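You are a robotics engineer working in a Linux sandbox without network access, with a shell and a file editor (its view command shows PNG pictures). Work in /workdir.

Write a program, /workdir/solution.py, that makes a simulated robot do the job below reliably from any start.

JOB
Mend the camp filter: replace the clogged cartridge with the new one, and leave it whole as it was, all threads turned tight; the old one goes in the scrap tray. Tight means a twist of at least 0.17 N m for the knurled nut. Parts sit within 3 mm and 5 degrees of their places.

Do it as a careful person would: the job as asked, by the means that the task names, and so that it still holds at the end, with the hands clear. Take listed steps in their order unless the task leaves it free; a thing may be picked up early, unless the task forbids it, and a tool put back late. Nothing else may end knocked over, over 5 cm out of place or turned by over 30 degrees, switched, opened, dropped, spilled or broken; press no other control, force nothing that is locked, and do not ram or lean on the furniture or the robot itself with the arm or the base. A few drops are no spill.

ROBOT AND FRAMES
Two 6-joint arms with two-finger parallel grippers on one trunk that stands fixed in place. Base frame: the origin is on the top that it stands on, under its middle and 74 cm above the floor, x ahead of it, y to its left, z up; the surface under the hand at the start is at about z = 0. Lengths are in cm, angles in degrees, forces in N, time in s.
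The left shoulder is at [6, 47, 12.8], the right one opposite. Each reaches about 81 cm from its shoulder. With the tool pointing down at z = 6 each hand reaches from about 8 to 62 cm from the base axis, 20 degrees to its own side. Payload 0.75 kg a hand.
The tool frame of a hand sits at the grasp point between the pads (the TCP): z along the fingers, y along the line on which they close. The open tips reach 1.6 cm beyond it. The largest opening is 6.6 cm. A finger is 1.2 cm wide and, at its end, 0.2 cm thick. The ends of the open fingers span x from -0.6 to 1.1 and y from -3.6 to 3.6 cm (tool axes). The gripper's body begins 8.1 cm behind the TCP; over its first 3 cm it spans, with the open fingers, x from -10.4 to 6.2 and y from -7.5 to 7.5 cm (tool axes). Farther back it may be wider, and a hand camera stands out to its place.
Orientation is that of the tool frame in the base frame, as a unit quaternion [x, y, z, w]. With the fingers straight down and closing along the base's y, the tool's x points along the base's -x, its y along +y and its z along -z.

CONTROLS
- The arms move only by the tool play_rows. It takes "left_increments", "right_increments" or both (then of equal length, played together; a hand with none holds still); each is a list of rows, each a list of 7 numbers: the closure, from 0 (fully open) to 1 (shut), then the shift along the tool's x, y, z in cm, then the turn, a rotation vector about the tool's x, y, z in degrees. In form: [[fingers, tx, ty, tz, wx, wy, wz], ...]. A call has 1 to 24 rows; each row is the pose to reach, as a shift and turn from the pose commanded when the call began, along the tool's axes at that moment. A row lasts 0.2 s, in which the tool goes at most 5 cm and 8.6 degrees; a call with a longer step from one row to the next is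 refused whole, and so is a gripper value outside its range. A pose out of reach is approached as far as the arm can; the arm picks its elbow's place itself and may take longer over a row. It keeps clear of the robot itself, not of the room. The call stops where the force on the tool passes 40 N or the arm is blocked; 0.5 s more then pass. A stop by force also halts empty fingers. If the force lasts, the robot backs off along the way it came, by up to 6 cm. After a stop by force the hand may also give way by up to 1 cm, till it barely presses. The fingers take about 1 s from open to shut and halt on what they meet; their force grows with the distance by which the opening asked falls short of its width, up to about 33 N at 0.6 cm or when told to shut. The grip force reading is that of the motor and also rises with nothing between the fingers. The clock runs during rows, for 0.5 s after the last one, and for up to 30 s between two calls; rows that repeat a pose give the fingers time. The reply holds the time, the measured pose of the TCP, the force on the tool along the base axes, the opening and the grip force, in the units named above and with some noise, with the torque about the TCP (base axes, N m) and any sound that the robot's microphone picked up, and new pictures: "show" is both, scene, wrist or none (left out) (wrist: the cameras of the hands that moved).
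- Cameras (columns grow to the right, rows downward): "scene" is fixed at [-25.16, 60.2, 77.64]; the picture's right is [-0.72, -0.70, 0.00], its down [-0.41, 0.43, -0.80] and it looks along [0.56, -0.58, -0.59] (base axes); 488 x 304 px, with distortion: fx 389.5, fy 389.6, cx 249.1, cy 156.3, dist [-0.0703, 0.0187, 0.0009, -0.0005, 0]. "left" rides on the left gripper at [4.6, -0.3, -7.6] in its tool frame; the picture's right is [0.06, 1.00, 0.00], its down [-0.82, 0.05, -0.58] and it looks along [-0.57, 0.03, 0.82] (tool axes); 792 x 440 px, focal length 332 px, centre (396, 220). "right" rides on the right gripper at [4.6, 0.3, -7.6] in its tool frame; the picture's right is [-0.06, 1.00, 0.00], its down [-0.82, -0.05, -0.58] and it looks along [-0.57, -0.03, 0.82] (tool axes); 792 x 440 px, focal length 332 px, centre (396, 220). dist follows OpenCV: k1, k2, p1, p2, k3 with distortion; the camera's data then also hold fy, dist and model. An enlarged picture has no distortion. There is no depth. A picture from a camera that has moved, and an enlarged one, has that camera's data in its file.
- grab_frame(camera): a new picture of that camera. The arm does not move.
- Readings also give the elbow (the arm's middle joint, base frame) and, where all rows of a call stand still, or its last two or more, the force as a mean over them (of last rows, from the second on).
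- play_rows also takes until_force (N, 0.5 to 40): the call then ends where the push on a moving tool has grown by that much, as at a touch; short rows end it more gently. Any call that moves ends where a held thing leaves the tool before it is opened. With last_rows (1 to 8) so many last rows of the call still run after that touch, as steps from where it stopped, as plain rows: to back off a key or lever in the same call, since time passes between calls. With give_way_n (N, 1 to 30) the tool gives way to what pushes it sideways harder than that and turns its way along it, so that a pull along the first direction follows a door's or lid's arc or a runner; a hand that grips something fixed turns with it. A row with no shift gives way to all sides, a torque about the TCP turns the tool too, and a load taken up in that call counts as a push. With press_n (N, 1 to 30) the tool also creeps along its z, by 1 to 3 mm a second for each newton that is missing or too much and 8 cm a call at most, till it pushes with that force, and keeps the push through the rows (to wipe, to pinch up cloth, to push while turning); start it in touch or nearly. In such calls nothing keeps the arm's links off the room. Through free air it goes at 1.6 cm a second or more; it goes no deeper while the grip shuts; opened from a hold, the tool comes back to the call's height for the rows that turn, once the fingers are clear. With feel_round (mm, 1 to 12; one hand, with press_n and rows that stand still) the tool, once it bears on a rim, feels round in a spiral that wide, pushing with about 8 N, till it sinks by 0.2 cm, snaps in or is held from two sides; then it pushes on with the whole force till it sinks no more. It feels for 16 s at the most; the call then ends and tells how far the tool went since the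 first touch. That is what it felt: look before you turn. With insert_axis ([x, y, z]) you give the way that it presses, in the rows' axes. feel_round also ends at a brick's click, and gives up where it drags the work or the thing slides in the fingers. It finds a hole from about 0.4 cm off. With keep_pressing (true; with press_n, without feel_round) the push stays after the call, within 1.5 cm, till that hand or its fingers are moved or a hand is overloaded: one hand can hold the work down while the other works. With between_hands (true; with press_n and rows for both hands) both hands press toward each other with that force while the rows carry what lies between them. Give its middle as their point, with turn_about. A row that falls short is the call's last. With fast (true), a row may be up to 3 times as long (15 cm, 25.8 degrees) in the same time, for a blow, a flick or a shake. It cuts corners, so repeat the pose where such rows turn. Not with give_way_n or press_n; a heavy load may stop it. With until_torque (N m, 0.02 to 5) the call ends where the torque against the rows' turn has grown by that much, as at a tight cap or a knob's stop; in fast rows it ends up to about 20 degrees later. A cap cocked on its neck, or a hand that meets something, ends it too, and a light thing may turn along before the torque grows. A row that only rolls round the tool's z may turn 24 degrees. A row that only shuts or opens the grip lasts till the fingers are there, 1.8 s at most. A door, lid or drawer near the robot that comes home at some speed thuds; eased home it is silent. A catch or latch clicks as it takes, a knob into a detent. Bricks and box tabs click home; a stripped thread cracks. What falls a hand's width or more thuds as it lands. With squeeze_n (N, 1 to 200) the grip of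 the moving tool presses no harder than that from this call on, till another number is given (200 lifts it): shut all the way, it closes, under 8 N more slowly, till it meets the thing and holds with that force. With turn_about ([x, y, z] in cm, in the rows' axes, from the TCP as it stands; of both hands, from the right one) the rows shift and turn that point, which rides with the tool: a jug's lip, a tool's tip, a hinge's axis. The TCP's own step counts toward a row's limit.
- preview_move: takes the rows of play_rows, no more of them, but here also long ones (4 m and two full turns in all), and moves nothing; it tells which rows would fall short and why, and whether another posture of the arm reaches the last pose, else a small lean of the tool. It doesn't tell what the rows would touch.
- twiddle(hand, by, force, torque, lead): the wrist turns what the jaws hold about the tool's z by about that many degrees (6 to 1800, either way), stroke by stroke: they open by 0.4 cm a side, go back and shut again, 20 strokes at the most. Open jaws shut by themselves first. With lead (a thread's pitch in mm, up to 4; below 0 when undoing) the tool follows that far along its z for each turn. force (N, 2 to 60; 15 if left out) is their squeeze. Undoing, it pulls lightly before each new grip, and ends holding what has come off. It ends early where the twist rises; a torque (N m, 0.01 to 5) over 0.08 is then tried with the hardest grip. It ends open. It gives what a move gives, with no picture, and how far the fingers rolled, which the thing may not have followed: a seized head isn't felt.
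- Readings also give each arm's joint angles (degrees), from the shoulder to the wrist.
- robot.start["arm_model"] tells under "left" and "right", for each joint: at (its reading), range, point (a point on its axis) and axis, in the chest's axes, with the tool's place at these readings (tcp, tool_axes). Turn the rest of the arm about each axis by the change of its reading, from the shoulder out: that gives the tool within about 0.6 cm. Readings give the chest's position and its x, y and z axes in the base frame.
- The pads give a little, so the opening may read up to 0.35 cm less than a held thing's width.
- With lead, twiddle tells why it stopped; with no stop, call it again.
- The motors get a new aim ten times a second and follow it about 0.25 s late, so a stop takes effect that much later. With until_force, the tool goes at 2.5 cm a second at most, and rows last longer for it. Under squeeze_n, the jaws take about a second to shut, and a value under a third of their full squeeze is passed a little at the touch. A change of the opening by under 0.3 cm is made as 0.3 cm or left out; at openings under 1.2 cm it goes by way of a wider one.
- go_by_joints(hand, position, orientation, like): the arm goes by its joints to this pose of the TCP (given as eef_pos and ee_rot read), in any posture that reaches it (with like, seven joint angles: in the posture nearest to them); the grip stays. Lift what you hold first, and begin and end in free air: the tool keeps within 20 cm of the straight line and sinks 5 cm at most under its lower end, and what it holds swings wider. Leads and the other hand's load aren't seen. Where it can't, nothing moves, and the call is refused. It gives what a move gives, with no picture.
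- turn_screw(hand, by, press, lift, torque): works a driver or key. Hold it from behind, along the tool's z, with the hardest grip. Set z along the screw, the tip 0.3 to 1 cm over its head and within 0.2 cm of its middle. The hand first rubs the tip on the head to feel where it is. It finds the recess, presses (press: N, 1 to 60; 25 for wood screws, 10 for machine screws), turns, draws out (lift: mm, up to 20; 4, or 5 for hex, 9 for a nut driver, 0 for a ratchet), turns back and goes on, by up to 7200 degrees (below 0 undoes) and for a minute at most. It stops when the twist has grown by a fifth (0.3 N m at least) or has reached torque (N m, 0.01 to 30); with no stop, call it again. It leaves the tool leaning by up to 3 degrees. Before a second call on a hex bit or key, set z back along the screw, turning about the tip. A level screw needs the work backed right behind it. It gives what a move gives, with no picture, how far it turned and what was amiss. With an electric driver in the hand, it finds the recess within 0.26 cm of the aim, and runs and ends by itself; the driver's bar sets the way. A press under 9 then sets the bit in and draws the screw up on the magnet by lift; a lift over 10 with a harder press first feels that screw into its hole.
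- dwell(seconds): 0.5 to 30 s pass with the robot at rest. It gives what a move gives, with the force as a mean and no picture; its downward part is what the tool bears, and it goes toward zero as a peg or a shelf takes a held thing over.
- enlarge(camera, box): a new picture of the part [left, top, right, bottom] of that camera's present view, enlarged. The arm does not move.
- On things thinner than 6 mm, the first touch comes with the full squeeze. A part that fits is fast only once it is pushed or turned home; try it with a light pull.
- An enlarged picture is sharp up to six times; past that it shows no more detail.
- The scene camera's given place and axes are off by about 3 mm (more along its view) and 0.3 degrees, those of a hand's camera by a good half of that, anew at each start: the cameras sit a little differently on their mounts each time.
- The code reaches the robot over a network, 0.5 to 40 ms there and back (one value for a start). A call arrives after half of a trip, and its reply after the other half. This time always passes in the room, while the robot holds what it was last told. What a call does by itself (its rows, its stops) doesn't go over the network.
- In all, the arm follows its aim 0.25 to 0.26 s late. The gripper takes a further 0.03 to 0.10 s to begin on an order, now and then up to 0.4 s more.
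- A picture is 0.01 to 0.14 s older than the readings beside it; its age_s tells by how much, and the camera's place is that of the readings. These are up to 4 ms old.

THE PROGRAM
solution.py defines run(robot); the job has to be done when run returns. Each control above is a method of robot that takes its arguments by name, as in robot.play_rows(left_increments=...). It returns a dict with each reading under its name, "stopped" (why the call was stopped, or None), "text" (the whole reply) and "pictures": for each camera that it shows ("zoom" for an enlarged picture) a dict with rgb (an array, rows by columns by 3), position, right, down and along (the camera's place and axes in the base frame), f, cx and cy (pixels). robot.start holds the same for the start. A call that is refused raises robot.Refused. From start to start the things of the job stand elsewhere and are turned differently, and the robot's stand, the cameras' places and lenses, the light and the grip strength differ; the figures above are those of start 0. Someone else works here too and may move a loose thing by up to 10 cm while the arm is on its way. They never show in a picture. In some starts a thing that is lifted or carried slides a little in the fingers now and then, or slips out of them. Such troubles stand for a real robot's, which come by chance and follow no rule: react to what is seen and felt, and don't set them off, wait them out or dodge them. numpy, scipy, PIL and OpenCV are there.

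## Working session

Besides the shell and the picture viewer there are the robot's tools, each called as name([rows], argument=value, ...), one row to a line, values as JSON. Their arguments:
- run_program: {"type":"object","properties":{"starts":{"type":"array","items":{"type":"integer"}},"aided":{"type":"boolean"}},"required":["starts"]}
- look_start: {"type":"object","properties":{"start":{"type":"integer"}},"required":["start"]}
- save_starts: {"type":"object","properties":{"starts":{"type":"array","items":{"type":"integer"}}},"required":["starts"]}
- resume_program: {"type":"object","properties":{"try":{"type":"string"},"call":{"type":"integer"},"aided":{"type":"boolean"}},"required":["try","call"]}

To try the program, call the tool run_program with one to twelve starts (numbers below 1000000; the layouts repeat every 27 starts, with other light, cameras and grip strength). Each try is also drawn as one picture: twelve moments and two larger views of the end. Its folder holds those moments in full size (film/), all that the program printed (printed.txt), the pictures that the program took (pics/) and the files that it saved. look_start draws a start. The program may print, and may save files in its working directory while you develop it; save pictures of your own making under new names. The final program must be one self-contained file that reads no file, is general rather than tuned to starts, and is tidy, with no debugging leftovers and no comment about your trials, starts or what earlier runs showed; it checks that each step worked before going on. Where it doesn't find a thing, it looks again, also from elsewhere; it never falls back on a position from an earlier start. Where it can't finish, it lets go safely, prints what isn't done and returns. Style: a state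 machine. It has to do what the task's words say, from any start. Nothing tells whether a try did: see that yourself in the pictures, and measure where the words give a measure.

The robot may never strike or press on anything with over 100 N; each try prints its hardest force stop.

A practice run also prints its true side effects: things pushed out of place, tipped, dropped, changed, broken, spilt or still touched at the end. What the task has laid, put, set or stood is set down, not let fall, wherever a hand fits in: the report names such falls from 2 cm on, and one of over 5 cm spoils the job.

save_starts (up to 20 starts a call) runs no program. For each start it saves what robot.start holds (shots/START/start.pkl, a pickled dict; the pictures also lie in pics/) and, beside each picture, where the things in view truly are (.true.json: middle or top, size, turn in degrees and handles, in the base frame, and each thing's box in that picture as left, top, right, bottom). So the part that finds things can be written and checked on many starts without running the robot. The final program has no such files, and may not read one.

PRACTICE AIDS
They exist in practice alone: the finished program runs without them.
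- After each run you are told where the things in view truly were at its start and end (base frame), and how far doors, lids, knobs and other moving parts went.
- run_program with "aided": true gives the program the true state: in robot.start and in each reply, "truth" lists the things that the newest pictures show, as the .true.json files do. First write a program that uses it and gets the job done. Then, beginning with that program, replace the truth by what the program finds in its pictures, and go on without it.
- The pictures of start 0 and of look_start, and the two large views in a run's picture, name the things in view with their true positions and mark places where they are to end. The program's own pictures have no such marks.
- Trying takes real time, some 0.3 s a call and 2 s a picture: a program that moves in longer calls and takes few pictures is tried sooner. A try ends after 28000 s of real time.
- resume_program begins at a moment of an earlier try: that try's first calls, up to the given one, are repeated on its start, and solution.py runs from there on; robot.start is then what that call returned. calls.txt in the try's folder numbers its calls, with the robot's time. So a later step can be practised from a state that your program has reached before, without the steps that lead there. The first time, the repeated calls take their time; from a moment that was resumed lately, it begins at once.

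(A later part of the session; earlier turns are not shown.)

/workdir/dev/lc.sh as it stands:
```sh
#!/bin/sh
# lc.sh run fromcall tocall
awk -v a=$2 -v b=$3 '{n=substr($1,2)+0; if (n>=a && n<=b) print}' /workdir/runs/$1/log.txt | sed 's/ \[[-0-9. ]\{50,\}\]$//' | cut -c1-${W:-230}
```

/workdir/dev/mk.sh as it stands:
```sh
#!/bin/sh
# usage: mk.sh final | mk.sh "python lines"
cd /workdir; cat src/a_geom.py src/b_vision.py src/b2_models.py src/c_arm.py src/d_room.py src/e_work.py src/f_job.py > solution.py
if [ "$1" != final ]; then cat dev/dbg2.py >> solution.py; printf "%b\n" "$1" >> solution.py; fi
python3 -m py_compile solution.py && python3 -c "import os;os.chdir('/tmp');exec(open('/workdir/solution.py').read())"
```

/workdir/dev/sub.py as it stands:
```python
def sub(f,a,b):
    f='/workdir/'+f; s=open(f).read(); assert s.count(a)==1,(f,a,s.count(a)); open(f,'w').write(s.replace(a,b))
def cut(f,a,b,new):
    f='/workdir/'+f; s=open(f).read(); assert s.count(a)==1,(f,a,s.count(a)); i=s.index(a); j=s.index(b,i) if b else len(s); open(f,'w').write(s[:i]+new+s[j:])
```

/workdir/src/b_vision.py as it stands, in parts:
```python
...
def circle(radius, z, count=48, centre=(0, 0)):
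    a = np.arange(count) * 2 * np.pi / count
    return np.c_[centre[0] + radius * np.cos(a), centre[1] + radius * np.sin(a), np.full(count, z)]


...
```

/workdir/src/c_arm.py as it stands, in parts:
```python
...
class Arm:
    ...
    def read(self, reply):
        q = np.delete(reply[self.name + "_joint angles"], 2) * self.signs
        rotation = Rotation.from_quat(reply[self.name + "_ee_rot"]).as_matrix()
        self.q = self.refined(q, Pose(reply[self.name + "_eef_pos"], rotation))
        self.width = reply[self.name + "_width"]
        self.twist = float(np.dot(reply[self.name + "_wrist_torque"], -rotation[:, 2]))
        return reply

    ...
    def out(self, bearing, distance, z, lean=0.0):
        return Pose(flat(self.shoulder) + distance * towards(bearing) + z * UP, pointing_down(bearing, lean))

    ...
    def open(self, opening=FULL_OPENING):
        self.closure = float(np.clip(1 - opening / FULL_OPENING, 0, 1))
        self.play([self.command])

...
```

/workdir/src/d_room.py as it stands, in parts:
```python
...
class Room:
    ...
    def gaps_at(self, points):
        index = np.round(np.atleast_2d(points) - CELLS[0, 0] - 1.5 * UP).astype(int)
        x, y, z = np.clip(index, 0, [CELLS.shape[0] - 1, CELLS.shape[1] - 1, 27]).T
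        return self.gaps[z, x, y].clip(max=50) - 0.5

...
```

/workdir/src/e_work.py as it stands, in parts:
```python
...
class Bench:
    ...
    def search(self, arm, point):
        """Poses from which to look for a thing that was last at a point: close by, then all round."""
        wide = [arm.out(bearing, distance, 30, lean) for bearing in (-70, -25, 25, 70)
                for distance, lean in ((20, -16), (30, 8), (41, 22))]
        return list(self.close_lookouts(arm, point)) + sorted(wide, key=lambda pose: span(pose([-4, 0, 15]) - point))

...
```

View /workdir/runs/046_start211/film.png

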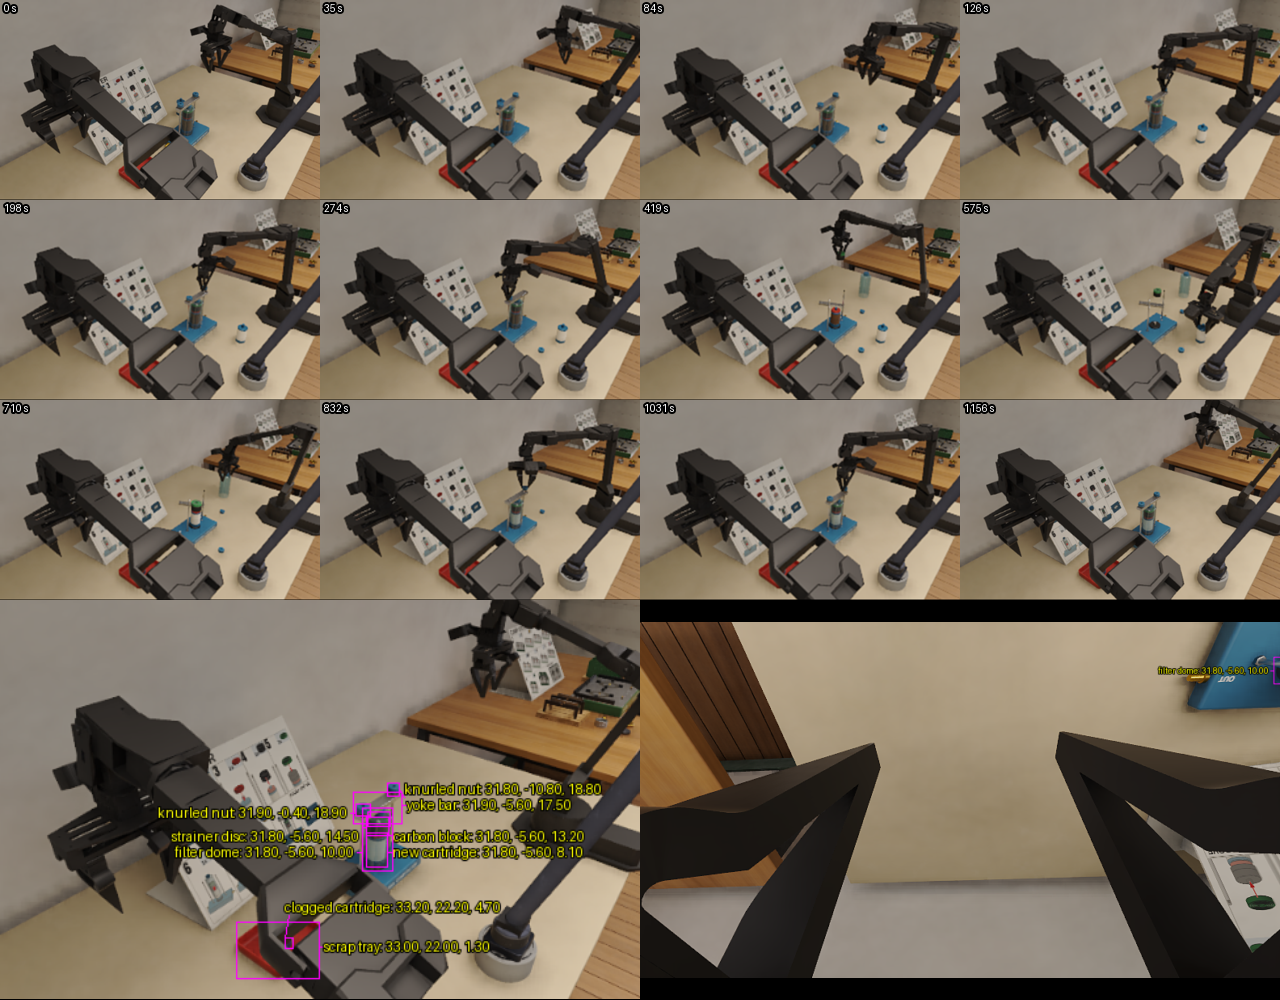

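View /workdir/runs/046_start204/film.png

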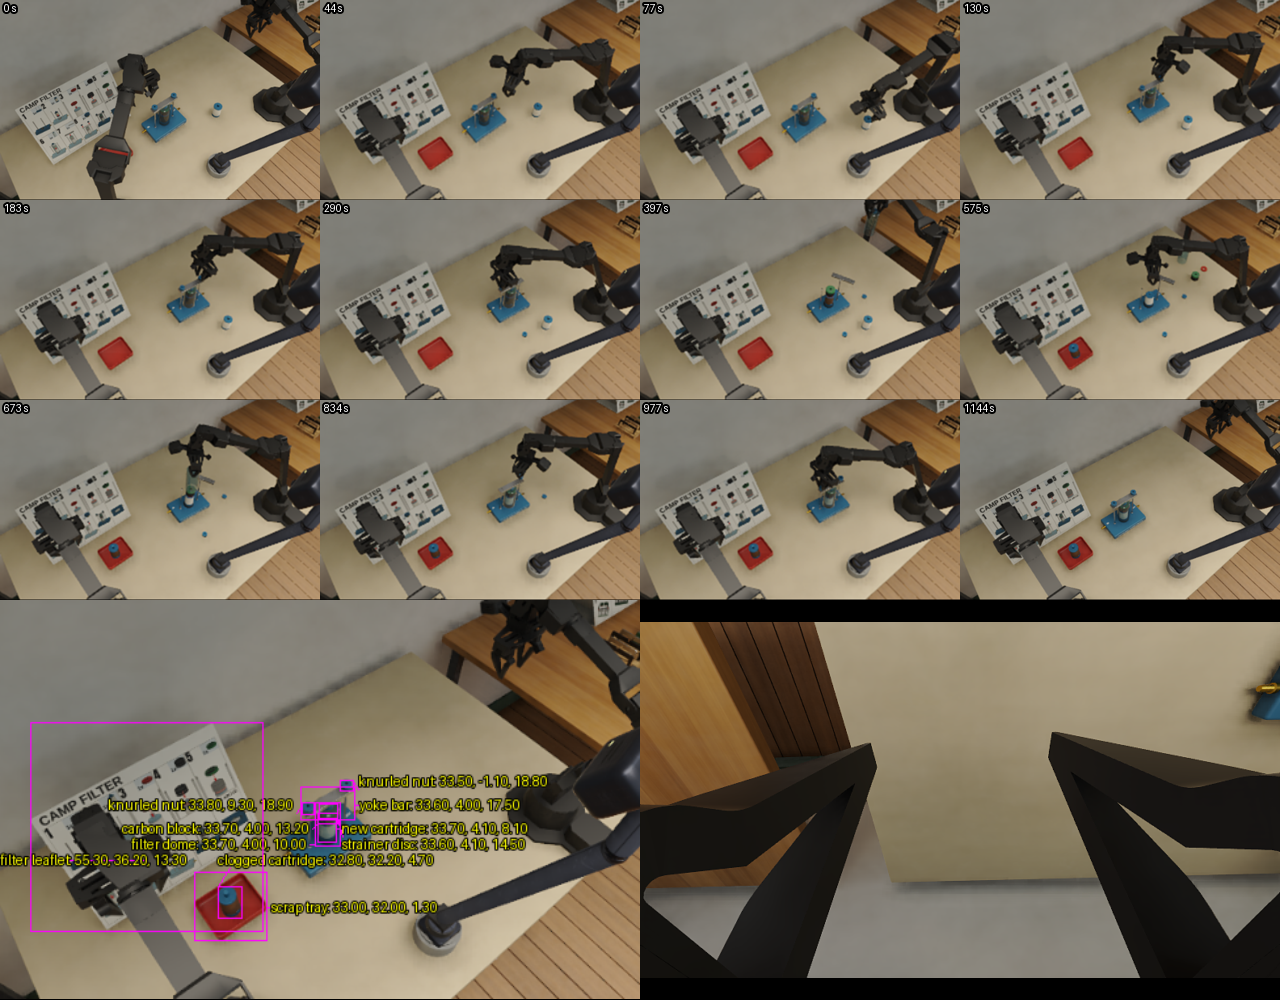

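```bash
cd /workdir; ls runs/046_start211 | head; ls runs/046_start211/pics | wc -l; sed -n 1,6p runs/046_start211/calls.txt | cut -c1-200; grep -n "left the tool" runs/046_start204/calls.txt | cut -c1-200; awk 'length>130' solution.py
```

```text
calls.txt
film
film.png
pics
printed.txt
solution.py
390
1 0.8 s go_by_joints
2 1.5 s play_rows
3 2.2 s go_by_joints
4 2.9 s play_rows
5 5.8 s play_rows
6 7.0 s play_rows
        return max(circle(1, 0, 24), key=lambda way: sum(self.gaps_at(outline + far * way).clip(max=3).mean() for far in (2, 4, 6)))
```

```bash
cd /workdir && python3 - <<'E'
exec(open('dev/sub.py').read())
sub('src/d_room.py','''        return max(circle(1, 0, 24), key=lambda way: sum(self.gaps_at(outline + far * way).clip(max=3).mean() for far in (2, 4, 6)))
''','''        def openness(way):
            return sum(self.gaps_at(outline + far * way).clip(max=3).mean() for far in (2, 4, 6))
        return max(circle(1, 0, 24), key=openness)
''')
E
dev/mk.sh "" && echo ok
```

```text
ok
```

run_program(starts=[201,204,208,211,112,113,114,115,116,117,118,119], aided=true)

```text
start 201: the program ran to its end; ended at 1243 s after 944 calls; force stops 0; side effects: none; picture: runs/047_start201/film.png
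truly, at the start (base frame, cm): new cartridge middle [37.7, -22.7, 4.3], turned 168.0 degrees; carbon block middle [37.0, -5.0, 13.2], turned -90.0 degrees; strainer disc middle [37.0, -5.0, 14.5], turned -90.0 degrees; filter dome middle [37.0, -5.0, 10.0], turned -90.0 degrees; yoke bar middle [37.0, -5.0, 17.5], turned -90.0 degrees; knurled nut middle [37.0, 0.2, 18.8], turned -90.0 degrees; knurled nut middle [37.0, -10.2, 18.8], turned -90.0 degrees; clogged cartridge middle [37.0, -5.0, 8.1], turned -90.0 degrees; scrap top [38.0, 22.0, 0.4], turned -90.0 degrees; filter base middle [37.0, -5.0, 9.4], turned -90.0 degrees; scrap tray middle [38.0, 22.0, 1.3], turned -90.0 degrees
truly, at the end (base frame, cm): new cartridge middle [37.1, -6.6, 8.1], turned -178.0 degrees; carbon block middle [37.0, -6.6, 13.2], turned -92.0 degrees; strainer disc middle [37.1, -6.6, 14.5], turned -93.0 degrees; filter dome middle [36.9, -6.7, 10.0], turned -92.0 degrees; yoke bar middle [37.0, -6.6, 17.5], turned -92.0 degrees; knurled nut middle [37.2, -1.4, 18.9], turned 157.0 degrees; knurled nut middle [36.8, -11.8, 18.8], turned 37.0 degrees; clogged cartridge middle [37.6, 21.9, 4.7], turned -41.0 degrees; scrap top [38.0, 22.0, 0.4], turned -90.0 degrees; scrap tray middle [38.0, 22.0, 1.3], turned -90.0 degrees
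Setback: the filter does not slide to where it should
calls 944 clock 1243.4

start 204: the program ran to its end; ended at 1185 s after 899 calls; force stops 0; side effects: none; picture: runs/047_start204/film.png
truly, at the start (base frame, cm): new cartridge middle [20.8, -19.5, 4.3], turned 64.0 degrees; carbon block middle [32.0, 5.0, 13.2], turned -90.0 degrees; strainer disc middle [32.0, 5.0, 14.5], turned -90.0 degrees; filter dome middle [32.0, 5.0, 10.0], turned -90.0 degrees; yoke bar middle [32.0, 5.0, 17.5], turned -90.0 degrees; knurled nut middle [32.0, 10.2, 18.8], turned -90.0 degrees; knurled nut middle [32.0, -0.2, 18.8], turned -90.0 degrees; clogged cartridge middle [32.0, 5.0, 8.1], turned -90.0 degrees; scrap top [33.0, 32.0, 0.4], turned -90.0 degrees; filter base middle [32.0, 5.0, 9.4], turned -90.0 degrees; scrap tray middle [33.0, 32.0, 1.3], turned -90.0 degrees; filter leaflet middle [55.3, 36.2, 13.3], turned -89.0 degrees
truly, at the end (base frame, cm): new cartridge middle [33.2, 4.0, 8.1], turned -116.0 degrees; carbon block middle [33.2, 4.0, 13.2], turned -72.0 degrees; strainer disc middle [33.3, 4.0, 14.5], turned -72.0 degrees; filter dome middle [33.2, 4.1, 10.0], turned -92.0 degrees; yoke bar middle [33.1, 4.2, 17.5], turned -91.0 degrees; knurled nut middle [33.2, 9.3, 18.9], turned 178.0 degrees; knurled nut middle [33.1, -1.1, 18.8], turned 70.0 degrees; clogged cartridge middle [32.8, 32.2, 4.7], turned -28.0 degrees; scrap tray middle [33.0, 32.0, 1.3], turned -90.0 degrees; filter leaflet middle [55.3, 36.2, 13.3], turned -89.0 degrees
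Setback: the right arm was stopped: stopped in row 6 (right hand): the held thing left the tool; the commanded pose is now the measured one
calls 899 clock 1184.8

start 208: the program ran to its end; ended at 1107 s after 831 calls; force stops 0; side effects: none; picture: runs/047_start208/film.png
truly, at the start (base frame, cm): new cartridge middle [24.4, -13.5, 4.3], turned -130.0 degrees; seal ring middle [37.0, -5.0, 11.2], turned -90.0 degrees; carbon block middle [37.0, -5.0, 13.2], turned -90.0 degrees; strainer disc middle [37.0, -5.0, 14.5], turned -90.0 degrees; filter dome middle [37.0, -5.0, 10.0], turned -90.0 degrees; yoke bar middle [37.0, -5.0, 17.5], turned -90.0 degrees; knurled nut middle [37.0, 0.2, 18.8], turned -90.0 degrees; knurled nut middle [37.0, -10.2, 18.8], turned -90.0 degrees; clogged cartridge middle [37.0, -5.0, 8.1], turned -90.0 degrees; scrap top [38.0, 22.0, 0.4], turned -90.0 degrees; filter base middle [37.0, -5.0, 9.4], turned -90.0 degrees; scrap tray middle [38.0, 22.0, 1.3], turned -90.0 degrees; filter leaflet middle [63.1, 20.3, 13.3], turned -87.0 degrees
truly, at the end (base frame, cm): new cartridge middle [37.2, -5.8, 8.1], turned 134.0 degrees; seal ring middle [37.2, -5.9, 11.2], turned -90.0 degrees; carbon block middle [37.2, -5.9, 13.2], turned -93.0 degrees; strainer disc middle [37.2, -5.9, 14.5], turned -96.0 degrees; filter dome middle [37.2, -5.8, 10.0], turned -102.0 degrees; yoke bar middle [37.2, -5.8, 17.5], turned -90.0 degrees; knurled nut middle [37.3, -0.6, 18.9], turned 161.0 degrees; knurled nut middle [37.2, -11.0, 18.8], turned 97.0 degrees; clogged cartridge middle [37.7, 22.2, 4.7], turned -51.0 degrees; scrap top [38.0, 22.0, 0.4], turned -90.0 degrees; scrap tray middle [38.0, 22.0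, 1.3], turned -90.0 degrees
calls 831 clock 1107.0

start 211: the program ran to its end; ended at 1083 s after 855 calls; force stops 0; side effects: none; picture: runs/047_start211/film.png
truly, at the start (base frame, cm): new cartridge middle [45.3, -18.9, 4.3], turned -64.0 degrees; carbon block middle [32.0, -5.0, 13.2], turned -90.0 degrees; strainer disc middle [32.0, -5.0, 14.5], turned -90.0 degrees; filter dome middle [32.0, -5.0, 10.0], turned -90.0 degrees; yoke bar middle [32.0, -5.0, 17.5], turned -90.0 degrees; knurled nut middle [32.0, 0.2, 18.8], turned -90.0 degrees; knurled nut middle [32.0, -10.2, 18.8], turned -90.0 degrees; clogged cartridge middle [32.0, -5.0, 8.1], turned -90.0 degrees; scrap top [33.0, 22.0, 0.4], turned -90.0 degrees; filter base middle [32.0, -5.0, 9.4], turned -90.0 degrees; scrap tray middle [33.0, 22.0, 1.3], turned -90.0 degrees; filter leaflet middle [57.0, 8.1, 13.3], turned -85.0 degrees
truly, at the end (base frame, cm): new cartridge middle [32.2, -5.6, 8.1], turned -4.0 degrees; carbon block middle [32.2, -5.6, 13.2], turned -91.0 degrees; strainer disc middle [32.2, -5.6, 14.5], turned -91.0 degrees; filter dome middle [32.2, -5.6, 10.0], turned -91.0 degrees; yoke bar middle [32.3, -5.5, 17.5], turned -91.0 degrees; knurled nut middle [32.4, -0.4, 18.9], turned 170.0 degrees; knurled nut middle [32.2, -10.8, 18.8], turned 74.0 degrees; clogged cartridge middle [33.1, 22.2, 4.7], turned -56.0 degrees; scrap tray middle [33.0, 22.0, 1.3], turned -90.0 degrees
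calls 855 clock 1083.4

start 112: the program ran to its end; ended at 1054 s after 819 calls; force stops 0; side effects: none; picture: runs/047_start112/film.png
truly, at the start (base frame, cm): new cartridge middle [15.3, -13.3, 4.3], turned -98.0 degrees; seal ring middle [22.0, 5.0, 11.2], turned -90.0 degrees; carbon block middle [22.0, 5.0, 13.2], turned -90.0 degrees; strainer disc middle [22.0, 5.0, 14.5], turned -90.0 degrees; filter dome middle [22.0, 5.0, 10.0], turned -90.0 degrees; yoke bar middle [22.0, 5.0, 17.5], turned -90.0 degrees; knurled nut middle [22.0, 10.2, 18.8], turned -90.0 degrees; knurled nut middle [22.0, -0.2, 18.8], turned -90.0 degrees; clogged cartridge middle [22.0, 5.0, 8.1], turned -90.0 degrees; scrap top [23.0, 32.0, 0.4], turned -90.0 degrees; filter leaflet middle [48.8, 31.4, 13.3], turned -84.0 degrees; scrap tray middle [23.0, 32.0, 1.3], turned -90.0 degrees; filter base middle [22.0, 5.0, 9.4], turned -90.0 degrees
truly, at the end (base frame, cm): new cartridge middle [23.2, 4.6, 8.1], turned -52.0 degrees; seal ring middle [23.2, 4.6, 11.2], turned -91.0 degrees; carbon block middle [23.3, 4.6, 13.2], turned -92.0 degrees; strainer disc middle [23.3, 4.6, 14.5], turned -92.0 degrees; filter dome middle [23.1, 4.5, 10.0], turned -92.0 degrees; yoke bar middle [23.2, 4.6, 17.5], turned -91.0 degrees; knurled nut middle [23.3, 9.8, 18.9], turned 123.0 degrees; knurled nut middle [23.1, -0.6, 18.8], turned 0.0 degrees; clogged cartridge middle [22.9, 32.2, 4.7], turned -116.0 degrees; scrap top [23.0, 32.0, 0.4], turned -90.0 degrees; filter leaflet middle [48.8, 31.4, 13.3], turned -84.0 degrees; scrap tray middle [23.0, 32.0, 1.3], turned -90.0 degrees
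calls 819 clock 1054.1

start 113: the program ran to its end; ended at 1061 s after 821 calls; force stops 0; side effects: none; picture: runs/047_start113/film.png
truly, at the start (base frame, cm): new cartridge middle [39.6, -26.6, 4.3], turned 10.0 degrees; carbon block middle [37.0, -10.0, 13.2], turned -90.0 degrees; strainer disc middle [37.0, -10.0, 14.5], turned -90.0 degrees; filter dome middle [37.0, -10.0, 10.0], turned -90.0 degrees; yoke bar middle [37.0, -10.0, 17.5], turned -90.0 degrees; knurled nut middle [37.0, -4.8, 18.8], turned -90.0 degrees; knurled nut middle [37.0, -15.2, 18.8], turned -90.0 degrees; clogged cartridge middle [37.0, -10.0, 8.1], turned -90.0 degrees; scrap top [38.0, 17.0, 0.4], turned -90.0 degrees; filter base middle [37.0, -10.0, 9.4], turned -90.0 degrees; scrap tray middle [38.0, 17.0, 1.3], turned -90.0 degrees
truly, at the end (base frame, cm): new cartridge middle [36.9, -10.5, 8.1], turned 99.0 degrees; seal ring middle [37.0, -10.5, 11.2], turned -85.0 degrees; carbon block middle [37.0, -10.5, 13.2], turned -90.0 degrees; strainer disc middle [37.0, -10.5, 14.5], turned -92.0 degrees; filter dome middle [36.9, -10.5, 10.0], turned -92.0 degrees; yoke bar middle [37.0, -10.6, 17.5], turned -91.0 degrees; knurled nut middle [37.0, -5.4, 18.9], turned 177.0 degrees; knurled nut middle [36.8, -15.8, 18.8], turned 65.0 degrees; clogged cartridge middle [38.0, 17.0, 4.7], turned -57.0 degrees; scrap top [38.0, 17.0, 0.4], turned -90.0 degrees; scrap tray middle [38.0, 17.0, 1.3], turned -90.0 degrees
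calls 821 clock 1060.7

start 114: the program ran to its end; ended at 1164 s after 898 calls; force stops 0; side effects: none; picture: runs/047_start114/film.png
truly, at the start (base frame, cm): new cartridge middle [30.4, -24.0, 4.3], turned -118.0 degrees; carbon block middle [37.0, -5.0, 13.2], turned -90.0 degrees; strainer disc middle [37.0, -5.0, 14.5], turned -90.0 degrees; filter dome middle [37.0, -5.0, 10.0], turned -90.0 degrees; yoke bar middle [37.0, -5.0, 17.5], turned -90.0 degrees; knurled nut middle [37.0, 0.2, 18.8], turned -90.0 degrees; knurled nut middle [37.0, -10.2, 18.8], turned -90.0 degrees; clogged cartridge middle [37.0, -5.0, 8.1], turned -90.0 degrees; scrap top [38.0, 22.0, 0.4], turned -90.0 degrees; filter base middle [37.0, -5.0, 9.4], turned -90.0 degrees; scrap tray middle [38.0, 22.0, 1.3], turned -90.0 degrees; filter leaflet middle [62.4, 24.2, 13.3], turned -76.0 degrees
truly, at the end (base frame, cm): new cartridge middle [36.9, -5.5, 8.1], turned -84.0 degrees; seal ring middle [36.9, -5.4, 11.2], turned -96.0 degrees; carbon block middle [36.8, -5.5, 13.2], turned -110.0 degrees; strainer disc middle [36.9, -5.5, 14.5], turned -109.0 degrees; filter dome middle [36.8, -5.5, 10.0], turned -91.0 degrees; yoke bar middle [36.9, -5.5, 17.5], turned -90.0 degrees; knurled nut middle [37.0, -0.2, 18.9], turned 160.0 degrees; knurled nut middle [36.9, -10.6, 18.8], turned 57.0 degrees; clogged cartridge middle [37.7, 22.3, 4.7], turned -52.0 degrees; scrap top [38.0, 22.0, 0.4], turned -90.0 degrees; scrap tray middle [38.0, 22.0, 1.3], turned -90.0 degrees
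Setback: the seal ring is not under the hand
calls 898 clock 1164.4

start 115: the program ran to its end; ended at 1326 s after 971 calls; force stops 0; side effects: none; picture: runs/047_start115/film.png
truly, at the start (base frame, cm): new cartridge middle [44.2, -12.5, 4.3], turned 148.0 degrees; carbon block middle [32.0, 0.0, 13.2], turned -90.0 degrees; strainer disc middle [32.0, 0.0, 14.5], turned -90.0 degrees; filter dome middle [32.0, 0.0, 10.0], turned -90.0 degrees; yoke bar middle [32.0, 0.0, 17.5], turned -90.0 degrees; knurled nut middle [32.0, 5.2, 18.8], turned -90.0 degrees; knurled nut middle [32.0, -5.2, 18.8], turned -90.0 degrees; clogged cartridge middle [32.0, 0.0, 8.1], turned -90.0 degrees; scrap top [33.0, 27.0, 0.4], turned -90.0 degrees; scrap tray middle [33.0, 27.0, 1.3], turned -90.0 degrees; filter base middle [32.0, 0.0, 9.4], turned -90.0 degrees; filter leaflet middle [57.0, 30.4, 13.3], turned -86.0 degrees
truly, at the end (base frame, cm): new cartridge middle [33.0, -0.7, 8.1], turned 180.0 degrees; carbon block middle [33.0, -0.7, 13.2], turned -91.0 degrees; strainer disc middle [33.0, -0.7, 14.5], turned -93.0 degrees; filter dome middle [33.0, -0.7, 10.0], turned -91.0 degrees; yoke bar middle [33.0, -0.6, 17.5], turned -92.0 degrees; knurled nut middle [33.1, 4.6, 18.9], turned 96.0 degrees; knurled nut middle [32.9, -5.8, 18.8], turned 81.0 degrees; clogged cartridge middle [32.8, 27.1, 4.7], turned 154.0 degrees; scrap top [33.0, 27.0, 0.4], turned -90.0 degrees; scrap tray middle [33.0, 27.0, 1.3], turned -90.0 degrees; filter leaflet middle [57.0, 30.4, 13.3], turned -86.0 degrees
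Setback: the left arm was stopped: stopped in row 6 (left hand): the held thing left the tool; the commanded pose is now the measured one
calls 971 clock 1326.1

start 116: the program ran to its end; ended at 1110 s after 862 calls; force stops 0; side effects: none; picture: runs/047_start116/film.png
truly, at the start (base frame, cm): new cartridge middle [31.0, -28.6, 4.3], turned -55.0 degrees; carbon block middle [32.0, -10.0, 13.2], turned -90.0 degrees; strainer disc middle [32.0, -10.0, 14.5], turned -90.0 degrees; filter dome middle [32.0, -10.0, 10.0], turned -90.0 degrees; yoke bar middle [32.0, -10.0, 17.5], turned -90.0 degrees; knurled nut middle [32.0, -4.8, 18.8], turned -90.0 degrees; knurled nut middle [32.0, -15.2, 18.8], turned -90.0 degrees; clogged cartridge middle [32.0, -10.0, 8.1], turned -90.0 degrees; scrap top [33.0, 17.0, 0.4], turned -90.0 degrees; filter base middle [32.0, -10.0, 9.4], turned -90.0 degrees; filter leaflet middle [53.9, 24.2, 13.3], turned -96.0 degrees; scrap tray middle [33.0, 17.0, 1.3], turned -90.0 degrees
truly, at the end (base frame, cm): new cartridge middle [31.9, -9.7, 8.1], turned -40.0 degrees; carbon block middle [31.9, -9.8, 13.2], turned -94.0 degrees; strainer disc middle [31.9, -9.8, 14.5], turned -93.0 degrees; filter dome middle [31.9, -9.8, 10.0], turned -178.0 degrees; yoke bar middle [31.8, -9.7, 17.5], turned -92.0 degrees; knurled nut middle [32.0, -4.6, 18.9], turned 154.0 degrees; knurled nut middle [31.7, -15.0, 18.8], turned 87.0 degrees; clogged cartridge middle [32.8, 17.1, 4.7], turned -44.0 degrees; scrap top [33.0, 17.0, 0.4], turned -90.0 degrees; filter leaflet middle [53.9, 24.2, 13.3], turned -96.0 degrees; scrap tray middle [33.0, 17.0, 1.3], turned -90.0 degrees
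Setback: the right arm was stopped: stopped in row 7 (right hand): the held thing left the tool; the commanded pose is now the measured one
calls 862 clock 1110.5

start 117: the program ran to its end; ended at 1090 s after 840 calls; force stops 1, the hardest at 40 N; side effects: none; picture: runs/047_start117/film.png
truly, at the start (base frame, cm): new cartridge middle [13.2, -23.1, 4.3], turned -78.0 degrees; carbon block middle [22.0, -5.0, 13.2], turned -90.0 degrees; strainer disc middle [22.0, -5.0, 14.5], turned -90.0 degrees; filter dome middle [22.0, -5.0, 10.0], turned -90.0 degrees; yoke bar middle [22.0, -5.0, 17.5], turned -90.0 degrees; knurled nut middle [22.0, 0.2, 18.8], turned -90.0 degrees; knurled nut middle [22.0, -10.2, 18.8], turned -90.0 degrees; clogged cartridge middle [22.0, -5.0, 8.1], turned -90.0 degrees; scrap top [23.0, 22.0, 0.4], turned -90.0 degrees; filter base middle [22.0, -5.0, 9.4], turned -90.0 degrees; filter leaflet middle [41.9, 27.9, 13.3], turned -93.0 degrees; scrap tray middle [23.0, 22.0, 1.3], turned -90.0 degrees
truly, at the end (base frame, cm): new cartridge middle [21.7, -5.2, 8.1], turned -117.0 degrees; carbon block middle [21.7, -5.2, 13.2], turned -92.0 degrees; strainer disc middle [21.7, -5.2, 14.5], turned -92.0 degrees; filter dome middle [21.7, -5.3, 10.0], turned -93.0 degrees; yoke bar middle [21.8, -5.3, 17.5], turned -93.0 degrees; knurled nut middle [22.0, 0.0, 18.9], turned 83.0 degrees; knurled nut middle [21.6, -10.4, 18.8], turned 103.0 degrees; clogged cartridge middle [23.1, 22.1, 4.7], turned -152.0 degrees; scrap top [23.0, 22.0, 0.4], turned -90.0 degrees; filter leaflet middle [41.9, 27.9, 13.3], turned -93.0 degrees; scrap tray middle [23.0, 22.0, 1.3], turned -90.0 degrees
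Setback: turning the far nut was stopped: stopped in row 3 (right hand): the force on the tool passed its limit at 40 N (the readings are from after the stop); the commanded pose is now the measured one
calls 840 clock 1090.4

start 118: the program ran to its end; ended at 1196 s after 900 calls; force stops 0; side effects: none; picture: runs/047_start118/film.png
truly, at the start (base frame, cm): new cartridge middle [26.5, -32.8, 4.3], turned 64.0 degrees; carbon block middle [37.0, -5.0, 13.2], turned -90.0 degrees; strainer disc middle [37.0, -5.0, 14.5], turned -90.0 degrees; filter dome middle [37.0, -5.0, 10.0], turned -90.0 degrees; yoke bar middle [37.0, -5.0, 17.5], turned -90.0 degrees; knurled nut middle [37.0, 0.2, 18.8], turned -90.0 degrees; knurled nut middle [37.0, -10.2, 18.8], turned -90.0 degrees; clogged cartridge middle [37.0, -5.0, 8.1], turned -90.0 degrees; scrap top [38.0, 22.0, 0.4], turned -90.0 degrees; filter base middle [37.0, -5.0, 9.4], turned -90.0 degrees; scrap tray middle [38.0, 22.0, 1.3], turned -90.0 degrees; filter leaflet middle [61.9, 14.8, 13.3], turned -103.0 degrees
truly, at the end (base frame, cm): new cartridge middle [38.4, -5.6, 8.1], turned 84.0 degrees; carbon block middle [38.4, -5.6, 13.2], turned -91.0 degrees; strainer disc middle [38.4, -5.6, 14.5], turned -91.0 degrees; filter dome middle [38.4, -5.6, 10.0], turned -93.0 degrees; yoke bar middle [38.4, -5.5, 17.5], turned -91.0 degrees; knurled nut middle [38.4, -0.3, 18.9], turned 174.0 degrees; knurled nut middle [38.2, -10.7, 18.8], turned 23.0 degrees; clogged cartridge middle [37.6, 22.2, 4.7], turned -53.0 degrees; scrap top [38.0, 22.0, 0.4], turned -90.0 degrees; scrap tray middle [38.0, 22.0, 1.3], turned -90.0 degrees
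calls 900 clock 1195.6

start 119: the program ran to its end; ended at 1098 s after 834 calls; force stops 0; side effects: none; picture: runs/047_start119/film.png
truly, at the start (base frame, cm): new cartridge middle [14.2, -32.4, 4.3], turned -56.0 degrees; carbon block middle [22.0, -5.0, 13.2], turned -90.0 degrees; strainer disc middle [22.0, -5.0, 14.5], turned -90.0 degrees; filter dome middle [22.0, -5.0, 10.0], turned -90.0 degrees; yoke bar middle [22.0, -5.0, 17.5], turned -90.0 degrees; knurled nut middle [22.0, 0.2, 18.8], turned -90.0 degrees; knurled nut middle [22.0, -10.2, 18.8], turned -90.0 degrees; clogged cartridge middle [22.0, -5.0, 8.1], turned -90.0 degrees; scrap top [23.0, 22.0, 0.4], turned -90.0 degrees; filter base middle [22.0, -5.0, 9.4], turned -90.0 degrees; scrap tray middle [23.0, 22.0, 1.3], turned -90.0 degrees; filter leaflet middle [48.7, 14.3, 13.3], turned -81.0 degrees
truly, at the end (base frame, cm): new cartridge middle [21.9, -5.0, 8.1], turned -23.0 degrees; seal ring middle [21.9, -5.0, 11.2], turned -71.0 degrees; carbon block middle [22.0, -5.1, 13.2], turned -89.0 degrees; strainer disc middle [21.9, -5.0, 14.5], turned -89.0 degrees; filter dome middle [21.8, -5.0, 10.0], turned -91.0 degrees; yoke bar middle [22.0, -5.0, 17.5], turned -90.0 degrees; knurled nut middle [21.9, 0.2, 18.9], turned 164.0 degrees; knurled nut middle [21.9, -10.2, 18.8], turned 57.0 degrees; clogged cartridge middle [23.0, 22.4, 4.7], turned -34.0 degrees; scrap top [23.0, 22.0, 0.4], turned -90.0 degrees; scrap tray middle [23.0, 22.0, 1.3], turned -90.0 degrees
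Setback: the seal ring is not under the hand
calls 834 clock 1097.5
```

```bash
cd /workdir; for r in 114 119; do n=$(grep -m1 TROUBLE runs/047_start$r/log.txt | sed 's/^\[\([0-9]*\).*/\1/'); W=175 dev/lc.sh 047_start$r $((n-9)) $((n+30)) | grep -v "filter r True"; echo; done
```

```text
[437 586s]  sees new cartridge True 83/0.83 [-0.1   0.04  3.76] tilt [0.06 0.06] true [36.6, -14.1, 8.1] tilt 0 err [ 0.69 -0.07 -0.04]
[437 586s] == STATE put_together 01:45:06
[437 586s] take r seal ring
[437 586s]  find r seal ring
[440 591s]   sees seal ring True 45/1.00 [ 10.75 -21.53   0.27] tilt [-0. -0.] true [10.1, -21.7, 0.4] tilt 0 err [0.65 0.17 0.27]
[440 591s]  close_on r seal ring 79.44 0.00
[444 595s]   sees seal ring False 0/0.00 [ 10.75 -21.53   0.27] tilt [-0. -0.] true [7.3, -29.0, 0.4] tilt 0 err [3.45 7.47 0.27]
[444 595s] !! TROUBLE the seal ring is not under the hand close_on < pick < take < put_together
[444 595s] == STATE recover 01:45:11
[454 607s] view_filter
[456 609s] is_in_place new cartridge
[460 614s]  sees new cartridge True 69/0.82 [-0.11  0.05  3.83] tilt [0.05 0.05] true [36.6, -14.1, 8.1] tilt 0 err [ 0.59 -0.13  0.03]
[460 614s] == STATE put_together 01:45:21
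[460 614s] take r seal ring
[460 614s]  find r seal ring
[463 618s]   sees seal ring False 0/0.00 [ 10.75 -21.53   0.27] tilt [-0. -0.] true [7.3, -29.0, 0.4] tilt 0 err [3.45 7.47 0.27]
[463 618s]   spot seal ring True as 0 166 [  7.95 -29.01   0.11] true [7.3, -29.0, 0.4] tilt 0 err [ 0.65 -0.01  0.11]
[463 618s]   examine r seal ring 
[466 619s]    spot seal ring True as 0 80 [  7.89 -28.91   0.21] true [7.3, -29.0, 0.4] tilt 0 err [0.59 0.09 0.21]
[466 619s]  put_right r seal ring
[466 619s]   close_on r seal ring 80.43 -15
[470 624s]    sees seal ring True 113/1.00 [  7.78 -28.79   0.17] tilt [0. 0.] true [7.3, -29.0, 0.4] tilt 0 err [0.48 0.21 0.17]
[472 626s]    sees seal ring True 135/1.00 [  7.8  -28.77   0.18] tilt [ 0. -0.] true [7.3, -29.0, 0.4] tilt 0 err [0.5  0.23 0.18]
[473 627s]    settled [0.03 0.04 0.1 ] [ 0.38 -0.14  0.22]
[474 629s]    shut 3.67 6.5 F [-1.2, -2.8, -0.6]

[417 569s]  sees new cartridge True 69/0.70 [-0.09  0.01  3.74] tilt [0.03 0.05] true [22.0, -5.1, 8.1] tilt 0 err [ 0.36 -0.11 -0.06]
[417 569s] == STATE put_together 01:44:51
[417 569s] take r seal ring
[417 569s]  find r seal ring
[420 573s]   sees seal ring True 45/1.00 [ 10.47 -21.19  -0.15] tilt [-0. -0.] true [10.5, -21.3, 0.4] tilt 0 err [-0.03  0.11 -0.15]
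[420 573s]  close_on r seal ring 100.18 0.00
[424 578s]   sees seal ring False 0/0.00 [ 10.47 -21.19  -0.15] tilt [-0. -0.] true [8.4, -13.3, 0.4] tilt 0 err [ 2.07 -7.89 -0.15]
[424 578s] !! TROUBLE the seal ring is not under the hand close_on < pick < take < put_together
[424 578s] == STATE recover 01:44:56
[434 590s] view_filter
[436 592s] is_in_place new cartridge
[440 596s]  sees new cartridge True 58/0.67 [-0.08  0.04  3.83] tilt [0.04 0.05] true [22.0, -5.1, 8.1] tilt 0 err [ 0.28 -0.11  0.03]
[440 596s] == STATE put_together 01:45:08
[440 596s] take r seal ring
[440 596s]  find r seal ring
[443 600s]   sees seal ring False 0/0.00 [ 10.47 -21.19  -0.15] tilt [-0. -0.] true [8.4, -13.3, 0.4] tilt 0 err [ 2.07 -7.89 -0.15]
[443 600s]   spot seal ring True as 0 79 [  8.4  -13.15  -0.14] true [8.4, -13.3, 0.4] tilt 0 err [-0.    0.15 -0.14]
[443 600s]   examine r seal ring 
[446 601s]    spot seal ring True as 0 90 [  8.43 -13.2   -0.04] true [8.4, -13.3, 0.4] tilt 0 err [ 0.03  0.1  -0.04]
[446 601s]  close_on r seal ring 65.89 0.00
[450 607s]   sees seal ring True 119/1.00 [  8.57 -13.17  -0.03] tilt [-0. -0.] true [8.4, -13.3, 0.4] tilt 0 err [ 0.17  0.13 -0.03]
[452 608s]   sees seal ring True 138/1.00 [  8.55 -13.18  -0.02] tilt [-0.   -0.01] true [8.4, -13.3, 0.4] tilt 0 err [ 0.15  0.12 -0.02]
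[453 610s]   settled [-0.07 -0.06 -0.01] [-0.04  0.06  0.04]
[454 611s]   shut 3.65 6.7 F [0.2, 9.8, -0.2]
```

```bash
cd /workdir && r=201; n=$(grep -m1 TROUBLE runs/047_start$r/log.txt | sed 's/^\[\([0-9]*\).*/\1/'); W=150 dev/lc.sh 047_start$r $((n-75)) $((n+35)) | grep -v "roll "; echo; r=117; n=$(grep -m1 TROUBLE runs/047_start$r/log.txt | sed 's/^\[\([0-9]*\).*/\1/'); W=150 dev/lc.sh 047_start$r $((n-14)) $((n+28))
```

```text
[75 87s]   filter r True 202/0.90 F [37.9  -5.23] 89.1 err [ 0.9  -0.23] -0.9 tilt 0
[79 93s]  filter r True 65/0.73 F [38.03 -5.13] 89.2 err [ 1.03 -0.13] -0.8 tilt 0
[81 95s]  filter r True 30/1.00 F [38.11 -5.05] 89.3 err [ 1.11 -0.05] -0.7 tilt 0
[84 101s]  settled [0.01 0.05 0.09] [0.43 0.21 0.19]
[85 102s]  shut 0.95 32.5 F [-2.6, -1.3, -0.3]
[89 110s]  view_filter
[93 117s]   filter r True 158/0.92 F [ 38.02 -14.73] 84.4 err [0.92 0.17] -0.6 tilt 0
[93 117s]  view_filter
[95 118s]   filter r True 160/0.90 F [ 38.05 -14.7 ] 84.5 err [0.95 0.2 ] -0.5 tilt 0
[99 124s]  filter r True 75/0.65 F [ 38.   -14.79] 84.6 err [0.9  0.11] -0.4 tilt 0
[101 126s]  filter r True 31/1.00 F [ 38.03 -14.77] 84.6 err [0.93 0.13] -0.4 tilt 0
[103 130s]  settled [-0.04  0.03  0.12] [ 0.12 -0.21  0.38]
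[104 131s]  shut 0.95 32.5 F [2.4, -0.2, 0.2]
[108 136s]  view_filter
[111 142s]   filter r True 155/0.92 F [ 37.67 -14.29] 85.9 err [0.57 0.61] 0.9 tilt 0
[111 142s]  view_filter
[113 143s]   filter r True 159/0.92 F [ 37.76 -14.33] 85.5 err [0.66 0.57] 0.5 tilt 0
[117 150s]  filter r True 76/0.65 F [ 37.88 -14.63] 84.8 err [0.78 0.27] -0.2 tilt 0
[119 151s]  filter r True 33/1.00 F [ 37.9  -14.62] 84.8 err [0.8  0.28] -0.2 tilt 0
[122 157s]  settled [-0.03 -0.02  0.08] [0.2  0.45 0.22]
[123 158s]  shut 0.95 32.6 F [-3.0, -0.4, -0.8]
[127 163s]  view_filter
[131 170s]   filter r True 155/0.91 F [ 37.5  -14.38] 85.8 err [0.5  0.82] 0.8 tilt 0
[131 170s]  view_filter
[133 171s]   filter r True 161/0.93 F [ 37.59 -14.43] 85.4 err [0.59 0.77] 0.4 tilt 0
[137 177s]  filter r True 74/0.69 F [ 37.71 -14.74] 84.7 err [0.71 0.46] -0.3 tilt 0
[139 179s]  filter r True 31/1.00 F [ 37.71 -14.74] 84.8 err [0.71 0.46] -0.2 tilt 0
[141 183s]  settled [-0.02 -0.04  0.02] [-0.25 -0.25  0.35]
[142 184s]  shut 0.95 32.6 F [2.4, -0.4, -0.3]
[146 189s]  view_filter
[149 195s]   filter r True 157/0.92 F [ 37.35 -14.36] 86.1 err [0.35 0.94] 1.1 tilt 0
[149 195s] !! TROUBLE the filter does not slide to where it should slide < draw_near
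[149 195s] == STATE recover 01:37:19
[158 204s] view_filter
[160 205s]  filter r True 179/0.92 F [ 37.5  -14.41] 85.4 err [0.5  0.89] 0.4 tilt 0
[160 205s] == STATE draw_near 01:37:25
[160 205s] slide P[ 37.5  -14.41   0.  ]
[160 205s] == STATE take_apart 01:37:25
[164 209s] filter r True 335/0.97 F [ 37.62 -14.62] 84.6 err [0.62 0.68] -0.4 tilt 0
[167 212s] filter r True 360/0.95 F [ 37.6  -14.63] 84.6 err [0.6  0.67] -0.4 tilt 0
[169 214s] filter r True 295/0.74 F [ 37.54 -14.59] 84.6 err [0.54 0.71] -0.4 tilt 0
[171 215s] filter r True 391/0.86 F [ 37.54 -14.57] 84.7 err [0.54 0.73] -0.3 tilt 0
[173 217s] filter r True 348/0.88 F [ 37.55 -14.58] 84.7 err [0.55 0.72] -0.3 tilt 0
[173 217s] unscrew near nut
[175 219s]  filter r True 225/0.81 F [ 37.56 -14.57] 84.7 err [0.56 0.73] -0.3 tilt 0
[176 220s]  settled [-0.05  0.09  0.12] [0.32 0.04 0.16]
[177 221s]  shut 2.2 17.9 F [2.7, 1.7, 7.0]
[182 230s]  filter r True 230/0.81 F [ 37.57 -14.55] 84.6 err [0.57 0.75] -0.4 tilt 0
[183 231s]  settled [-0.04 -0.03 -0.  ] [ 0.05 -0.13 -0.08]
[184 232s]  shut 2.32 18.1 F [-3.5, -5.9, 0.3]

[603 778s]  sees far nut True 118/0.88 [ 0.01 -0.06  2.24] tilt [0.03 0.06] true [28.1, -26.1, 1.7] tilt 0 err [-0.46 -0.04  0.12]
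[604 781s] start_nut far nut
[605 781s]  sees far nut True 110/0.83 [ 0.02 -0.06  2.23] tilt [-0.06  0.1 ] true [28.0, -26.0, 21.6] tilt 0 err [-0.41 -0.07  0.13]
[608 787s]  filter r True 174/0.99 F [21.63 -5.02] 90.1 err [-0.27  0.08] 0.1 tilt 0
[608 787s]  sees far nut True 95/0.72 [ 0.01 -0.06  2.22] tilt [-0.16 -0.01] true [21.8, 0.1, 21.5] tilt 0 err [-0.33  0.1   0.08]
[608 787s]  line_up far nut 221.77 0.75 [0. 0. 0.]
[610 789s]   filter r True 183/0.99 F [21.62 -5.06] 90.0 err [-0.28  0.04] -0.0 tilt 0
[610 789s]   sees far nut True 94/0.71 [ 0.02 -0.06  2.22] tilt [0.08 0.28] true [21.9, 0.0, 20.4] tilt 0 err [-0.29  0.14  0.06]
[612 791s]   nod 0.14 -> 0.05 z 21.40 F [-3.6, -9.6, -2.5]
[613 793s]   settled [-0.03 -0.04 -0.08] [-0.05  0.15  0.19]
[614 793s]   filter r True 180/0.97 F [21.61 -5.07] 89.9 err [-0.29  0.03] -0.1 tilt 0
[614 793s]   sees far nut True 99/0.74 [ 0.04 -0.06  2.19] tilt [ 0.11 -0.15] true [21.8, -0.2, 19.9] tilt 0 err [-0.29  0.16  0.02]
[616 796s]  nod 0.76 -> 0.32 z 20.94 F [-5.6, -14.8, 0.0]
[617 797s]    ROBOT: play_rows stopped in row 3 (right hand): the force on the tool passed its limit at 40 N (the readings are from after the stop); t
[617 797s]  roll 70 q6 -142.2 lag 0.0 twist -0.34 2.27 F [-4.3, -11.0, -10.7]
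[617 797s] !! TROUBLE turning the far nut was stopped: stopped in row 3 (right hand): the force on the tool passed its limit at 40 N (the readings are
[617 797s] == STATE recover 01:48:55
[625 806s] view_filter
[627 811s]  filter r True 157/0.97 F [21.59 -4.96] 89.4 err [-0.31  0.14] -0.6 tilt 0
[627 811s] == STATE start_nuts 01:49:13
[630 815s] filter r True 261/0.96 F [21.51 -4.99] 89.6 err [-0.39  0.11] -0.4 tilt 0
[631 817s] unscrew far nut
[633 819s]  filter r True 409/0.89 F [21.52 -5.05] 89.6 err [-0.38  0.05] -0.4 tilt 0
[635 821s]  nod -0.39 -> -0.30 z 20.70 F [0.1, 2.8, -4.9]
[636 823s]  settled [ 0.01  0.   -0.06] [ 0.97 -0.31  0.05]
[637 824s]  shut 2.27 18.5 F [2.4, 6.2, 2.9]
[638 827s]  roll -300 q6 -151.6 lag -0.6 twist -0.01 2.27 F [5.0, 16.1, 6.6]
[639 829s]  nod -0.50 -> -0.77 z 21.52 F [7.4, 21.4, 6.9]
[641 831s] start_nut far nut
[642 831s]  sees far nut True 82/0.62 [ 0.17 -0.06  2.02] tilt [-0.6 -1.4] true [21.9, 0.0, 21.8] tilt 1 err [-0.29  0.1   0.19]
[645 833s]  filter r True 175/0.99 F [21.55 -5.09] 89.5 err [-0.35  0.01] -0.5 tilt 0
[645 833s]  sees far nut True 85/0.64 [ 0.18 -0.07  2.  ] tilt [-0.03  0.3 ] true [21.9, 0.0, 21.3] tilt 1 err [-0.31  0.1   0.17]
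[645 833s]  line_up far nut 221.74 0.75 [0. 0. 0.]
```

```bash
cd /workdir && cat > dev/t38.py <<'E'
import re,glob,numpy as np,sys
for f in sorted(sum((glob.glob('runs/%s_*/log.txt'%b) for b in sys.argv[1:]),[])):
    L=open(f).read().split('\n'); out=[]
    for i,l in enumerate(L):
        m=re.search(r'\] *slide P\[(.*?)\]',l)
        if not m: continue
        place=np.array(m.group(1).split(),float)[:2]; seq=[]
        for k in range(i+1,len(L)):
            if '== STATE' in L[k]: break
            if 'view_filter' in L[k]:
                g=re.search(r'F \[(.*?)\] (\S+)',L[k+1])
                if g:
                    p=np.array(g.group(1).split(),float); a=np.radians(float(g.group(2))); d=place-p
                    seq.append('%.1f/%.1f'%(d@[np.cos(a),np.sin(a)],d@[-np.sin(a),np.cos(a)]))
        if seq: out.append(' '.join(seq[:1]+seq[1::2]))
    if out: print(f[5:-8],' || '.join(out))
E
python3 dev/t38.py 033 040 047; for r in 112 115 117 208 201; do echo $r; awk '/STATE tighten_nuts/{p=1} /STATE put_back/{p=0} p' runs/047_start$r/log.txt | grep "roll\|tighten " | awk '{if ($3=="tighten") printf "\n %s:", $4; else printf " %s", $10} END{print ""}'; done
```

```text
033_start10 -8.5/-0.0 -1.0/-0.0 || 7.9/0.3 0.6/0.2
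033_start12 -8.0/0.0 -0.5/0.2 || 7.2/0.7 0.7/0.6
033_start13 -8.0/0.0 -0.7/0.3 || 7.3/0.6 0.7/0.6
033_start15 -14.5/-0.0 -0.4/0.7 || 14.0/1.9 0.6/1.5
033_start17 -2.5/-0.0 -0.8/-0.2
033_start19 -7.5/-0.0 -0.7/0.4 || 6.9/0.8 0.8/0.8
033_start23 -6.5/-0.1 -0.3/-0.3 || 6.1/-0.2 0.2/-0.4
033_start24 -4.5/-0.0 -0.5/0.1 || 4.4/1.2 0.5/1.1
033_start25 -12.0/-0.0 -0.4/0.0 || 11.5/0.8 0.4/0.6
033_start7 -9.5/0.0 -0.8/0.1 || 9.1/0.7 0.6/0.6
040_start100 -10.0/-0.0 -0.7/0.3 || 9.4/0.6 0.9/0.4
040_start101 -20.0/-0.0 -0.6/0.4
040_start102 -13.5/-0.0 0.1/0.4 || 12.7/2.4 0.4/1.5
040_start103 -6.5/0.0 -0.5/-0.0 || 6.4/0.7 0.6/0.5
040_start105 -6.5/-0.0 -0.3/-0.1 || 6.1/-0.4 0.6/-0.2
040_start106 -14.0/-0.0 -0.4/0.6 || 13.1/2.0 0.3/1.4
040_start107 -4.5/-0.0 -1.0/-0.0 || 3.6/-0.1 0.4/-0.1
040_start110 -17.0/-0.0 0.0/0.3 || 16.6/1.3 0.6/1.3
040_start111 -3.5/-0.1 -0.4/-0.1 || 3.5/0.4 0.2/0.3
047_start112 -12.0/-0.0 -0.3/0.2 || 11.6/1.3 0.3/0.8
047_start113 -4.5/-0.0 -0.8/0.1 || 3.8/0.2 0.6/0.3
047_start114 -10.0/-0.0 -0.7/0.2 || 9.3/0.6 0.6/0.3
047_start115 -11.5/-0.0 -0.5/0.3 || 11.3/1.7 0.5/1.2
047_start118 -10.5/-0.0 -0.6/0.3 || 9.8/2.1 0.6/1.6
047_start201 -10.5/-0.0 -1.0/0.2 -1.4/-0.2 -1.3/-0.4 -1.3/-0.5 || 9.5/-0.5 0.9/-0.7
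047_start204 -16.5/0.0 -0.3/0.3 || 15.8/1.5 0.8/1.2
047_start208 -10.0/-0.0 -0.5/0.1 || 9.5/0.5 0.8/0.5
047_start211 -6.5/-0.0 -0.5/0.1 || 6.4/0.4 0.5/0.4
112

 near: 0.05 0.04 0.09 0.07 0.06 0.06 0.09 0.05 0.09 0.05 0.08 0.19 0.24 0.29 0.34
 far: 0.12 0.16 0.18 0.17 0.23 0.20 0.22 0.26 0.27 0.22 0.15 0.13 0.38
115

 near: 0.06 0.08 0.05 0.05 0.04 0.04 0.08 0.05 0.06 0.10 0.13 0.14 0.17 0.22 0.23 0.29 0.36
 far: 0.19 0.17 0.20 0.20 0.22 0.27 0.24 0.27 0.33 0.37
117

 near: 0.09 0.03 0.05 0.03 0.01 0.02 0.05 0.02 0.03 0.07 0.14 0.18 0.24 0.29 0.35
 far: 0.20 0.20 0.17 0.21 0.27 0.25 0.25 0.30 0.36
208

 near: 0.05 0.06 0.07 0.05 0.06 0.04 0.04 0.04 0.00 0.07 0.11 0.19 0.31 0.28 0.34
 far: 0.18 0.20 0.21 0.21 0.26 0.24 0.11 0.27 0.31 0.37
201

 near: 0.06 0.05 0.03 0.10 0.05 0.08 0.07 0.04 0.04 0.07 0.09 0.06 0.15 0.22 0.28 0.30 0.38
 far: 0.18 0.18 0.23 0.22 0.22 0.21 0.22 0.21 0.12 0.32 0.38
```

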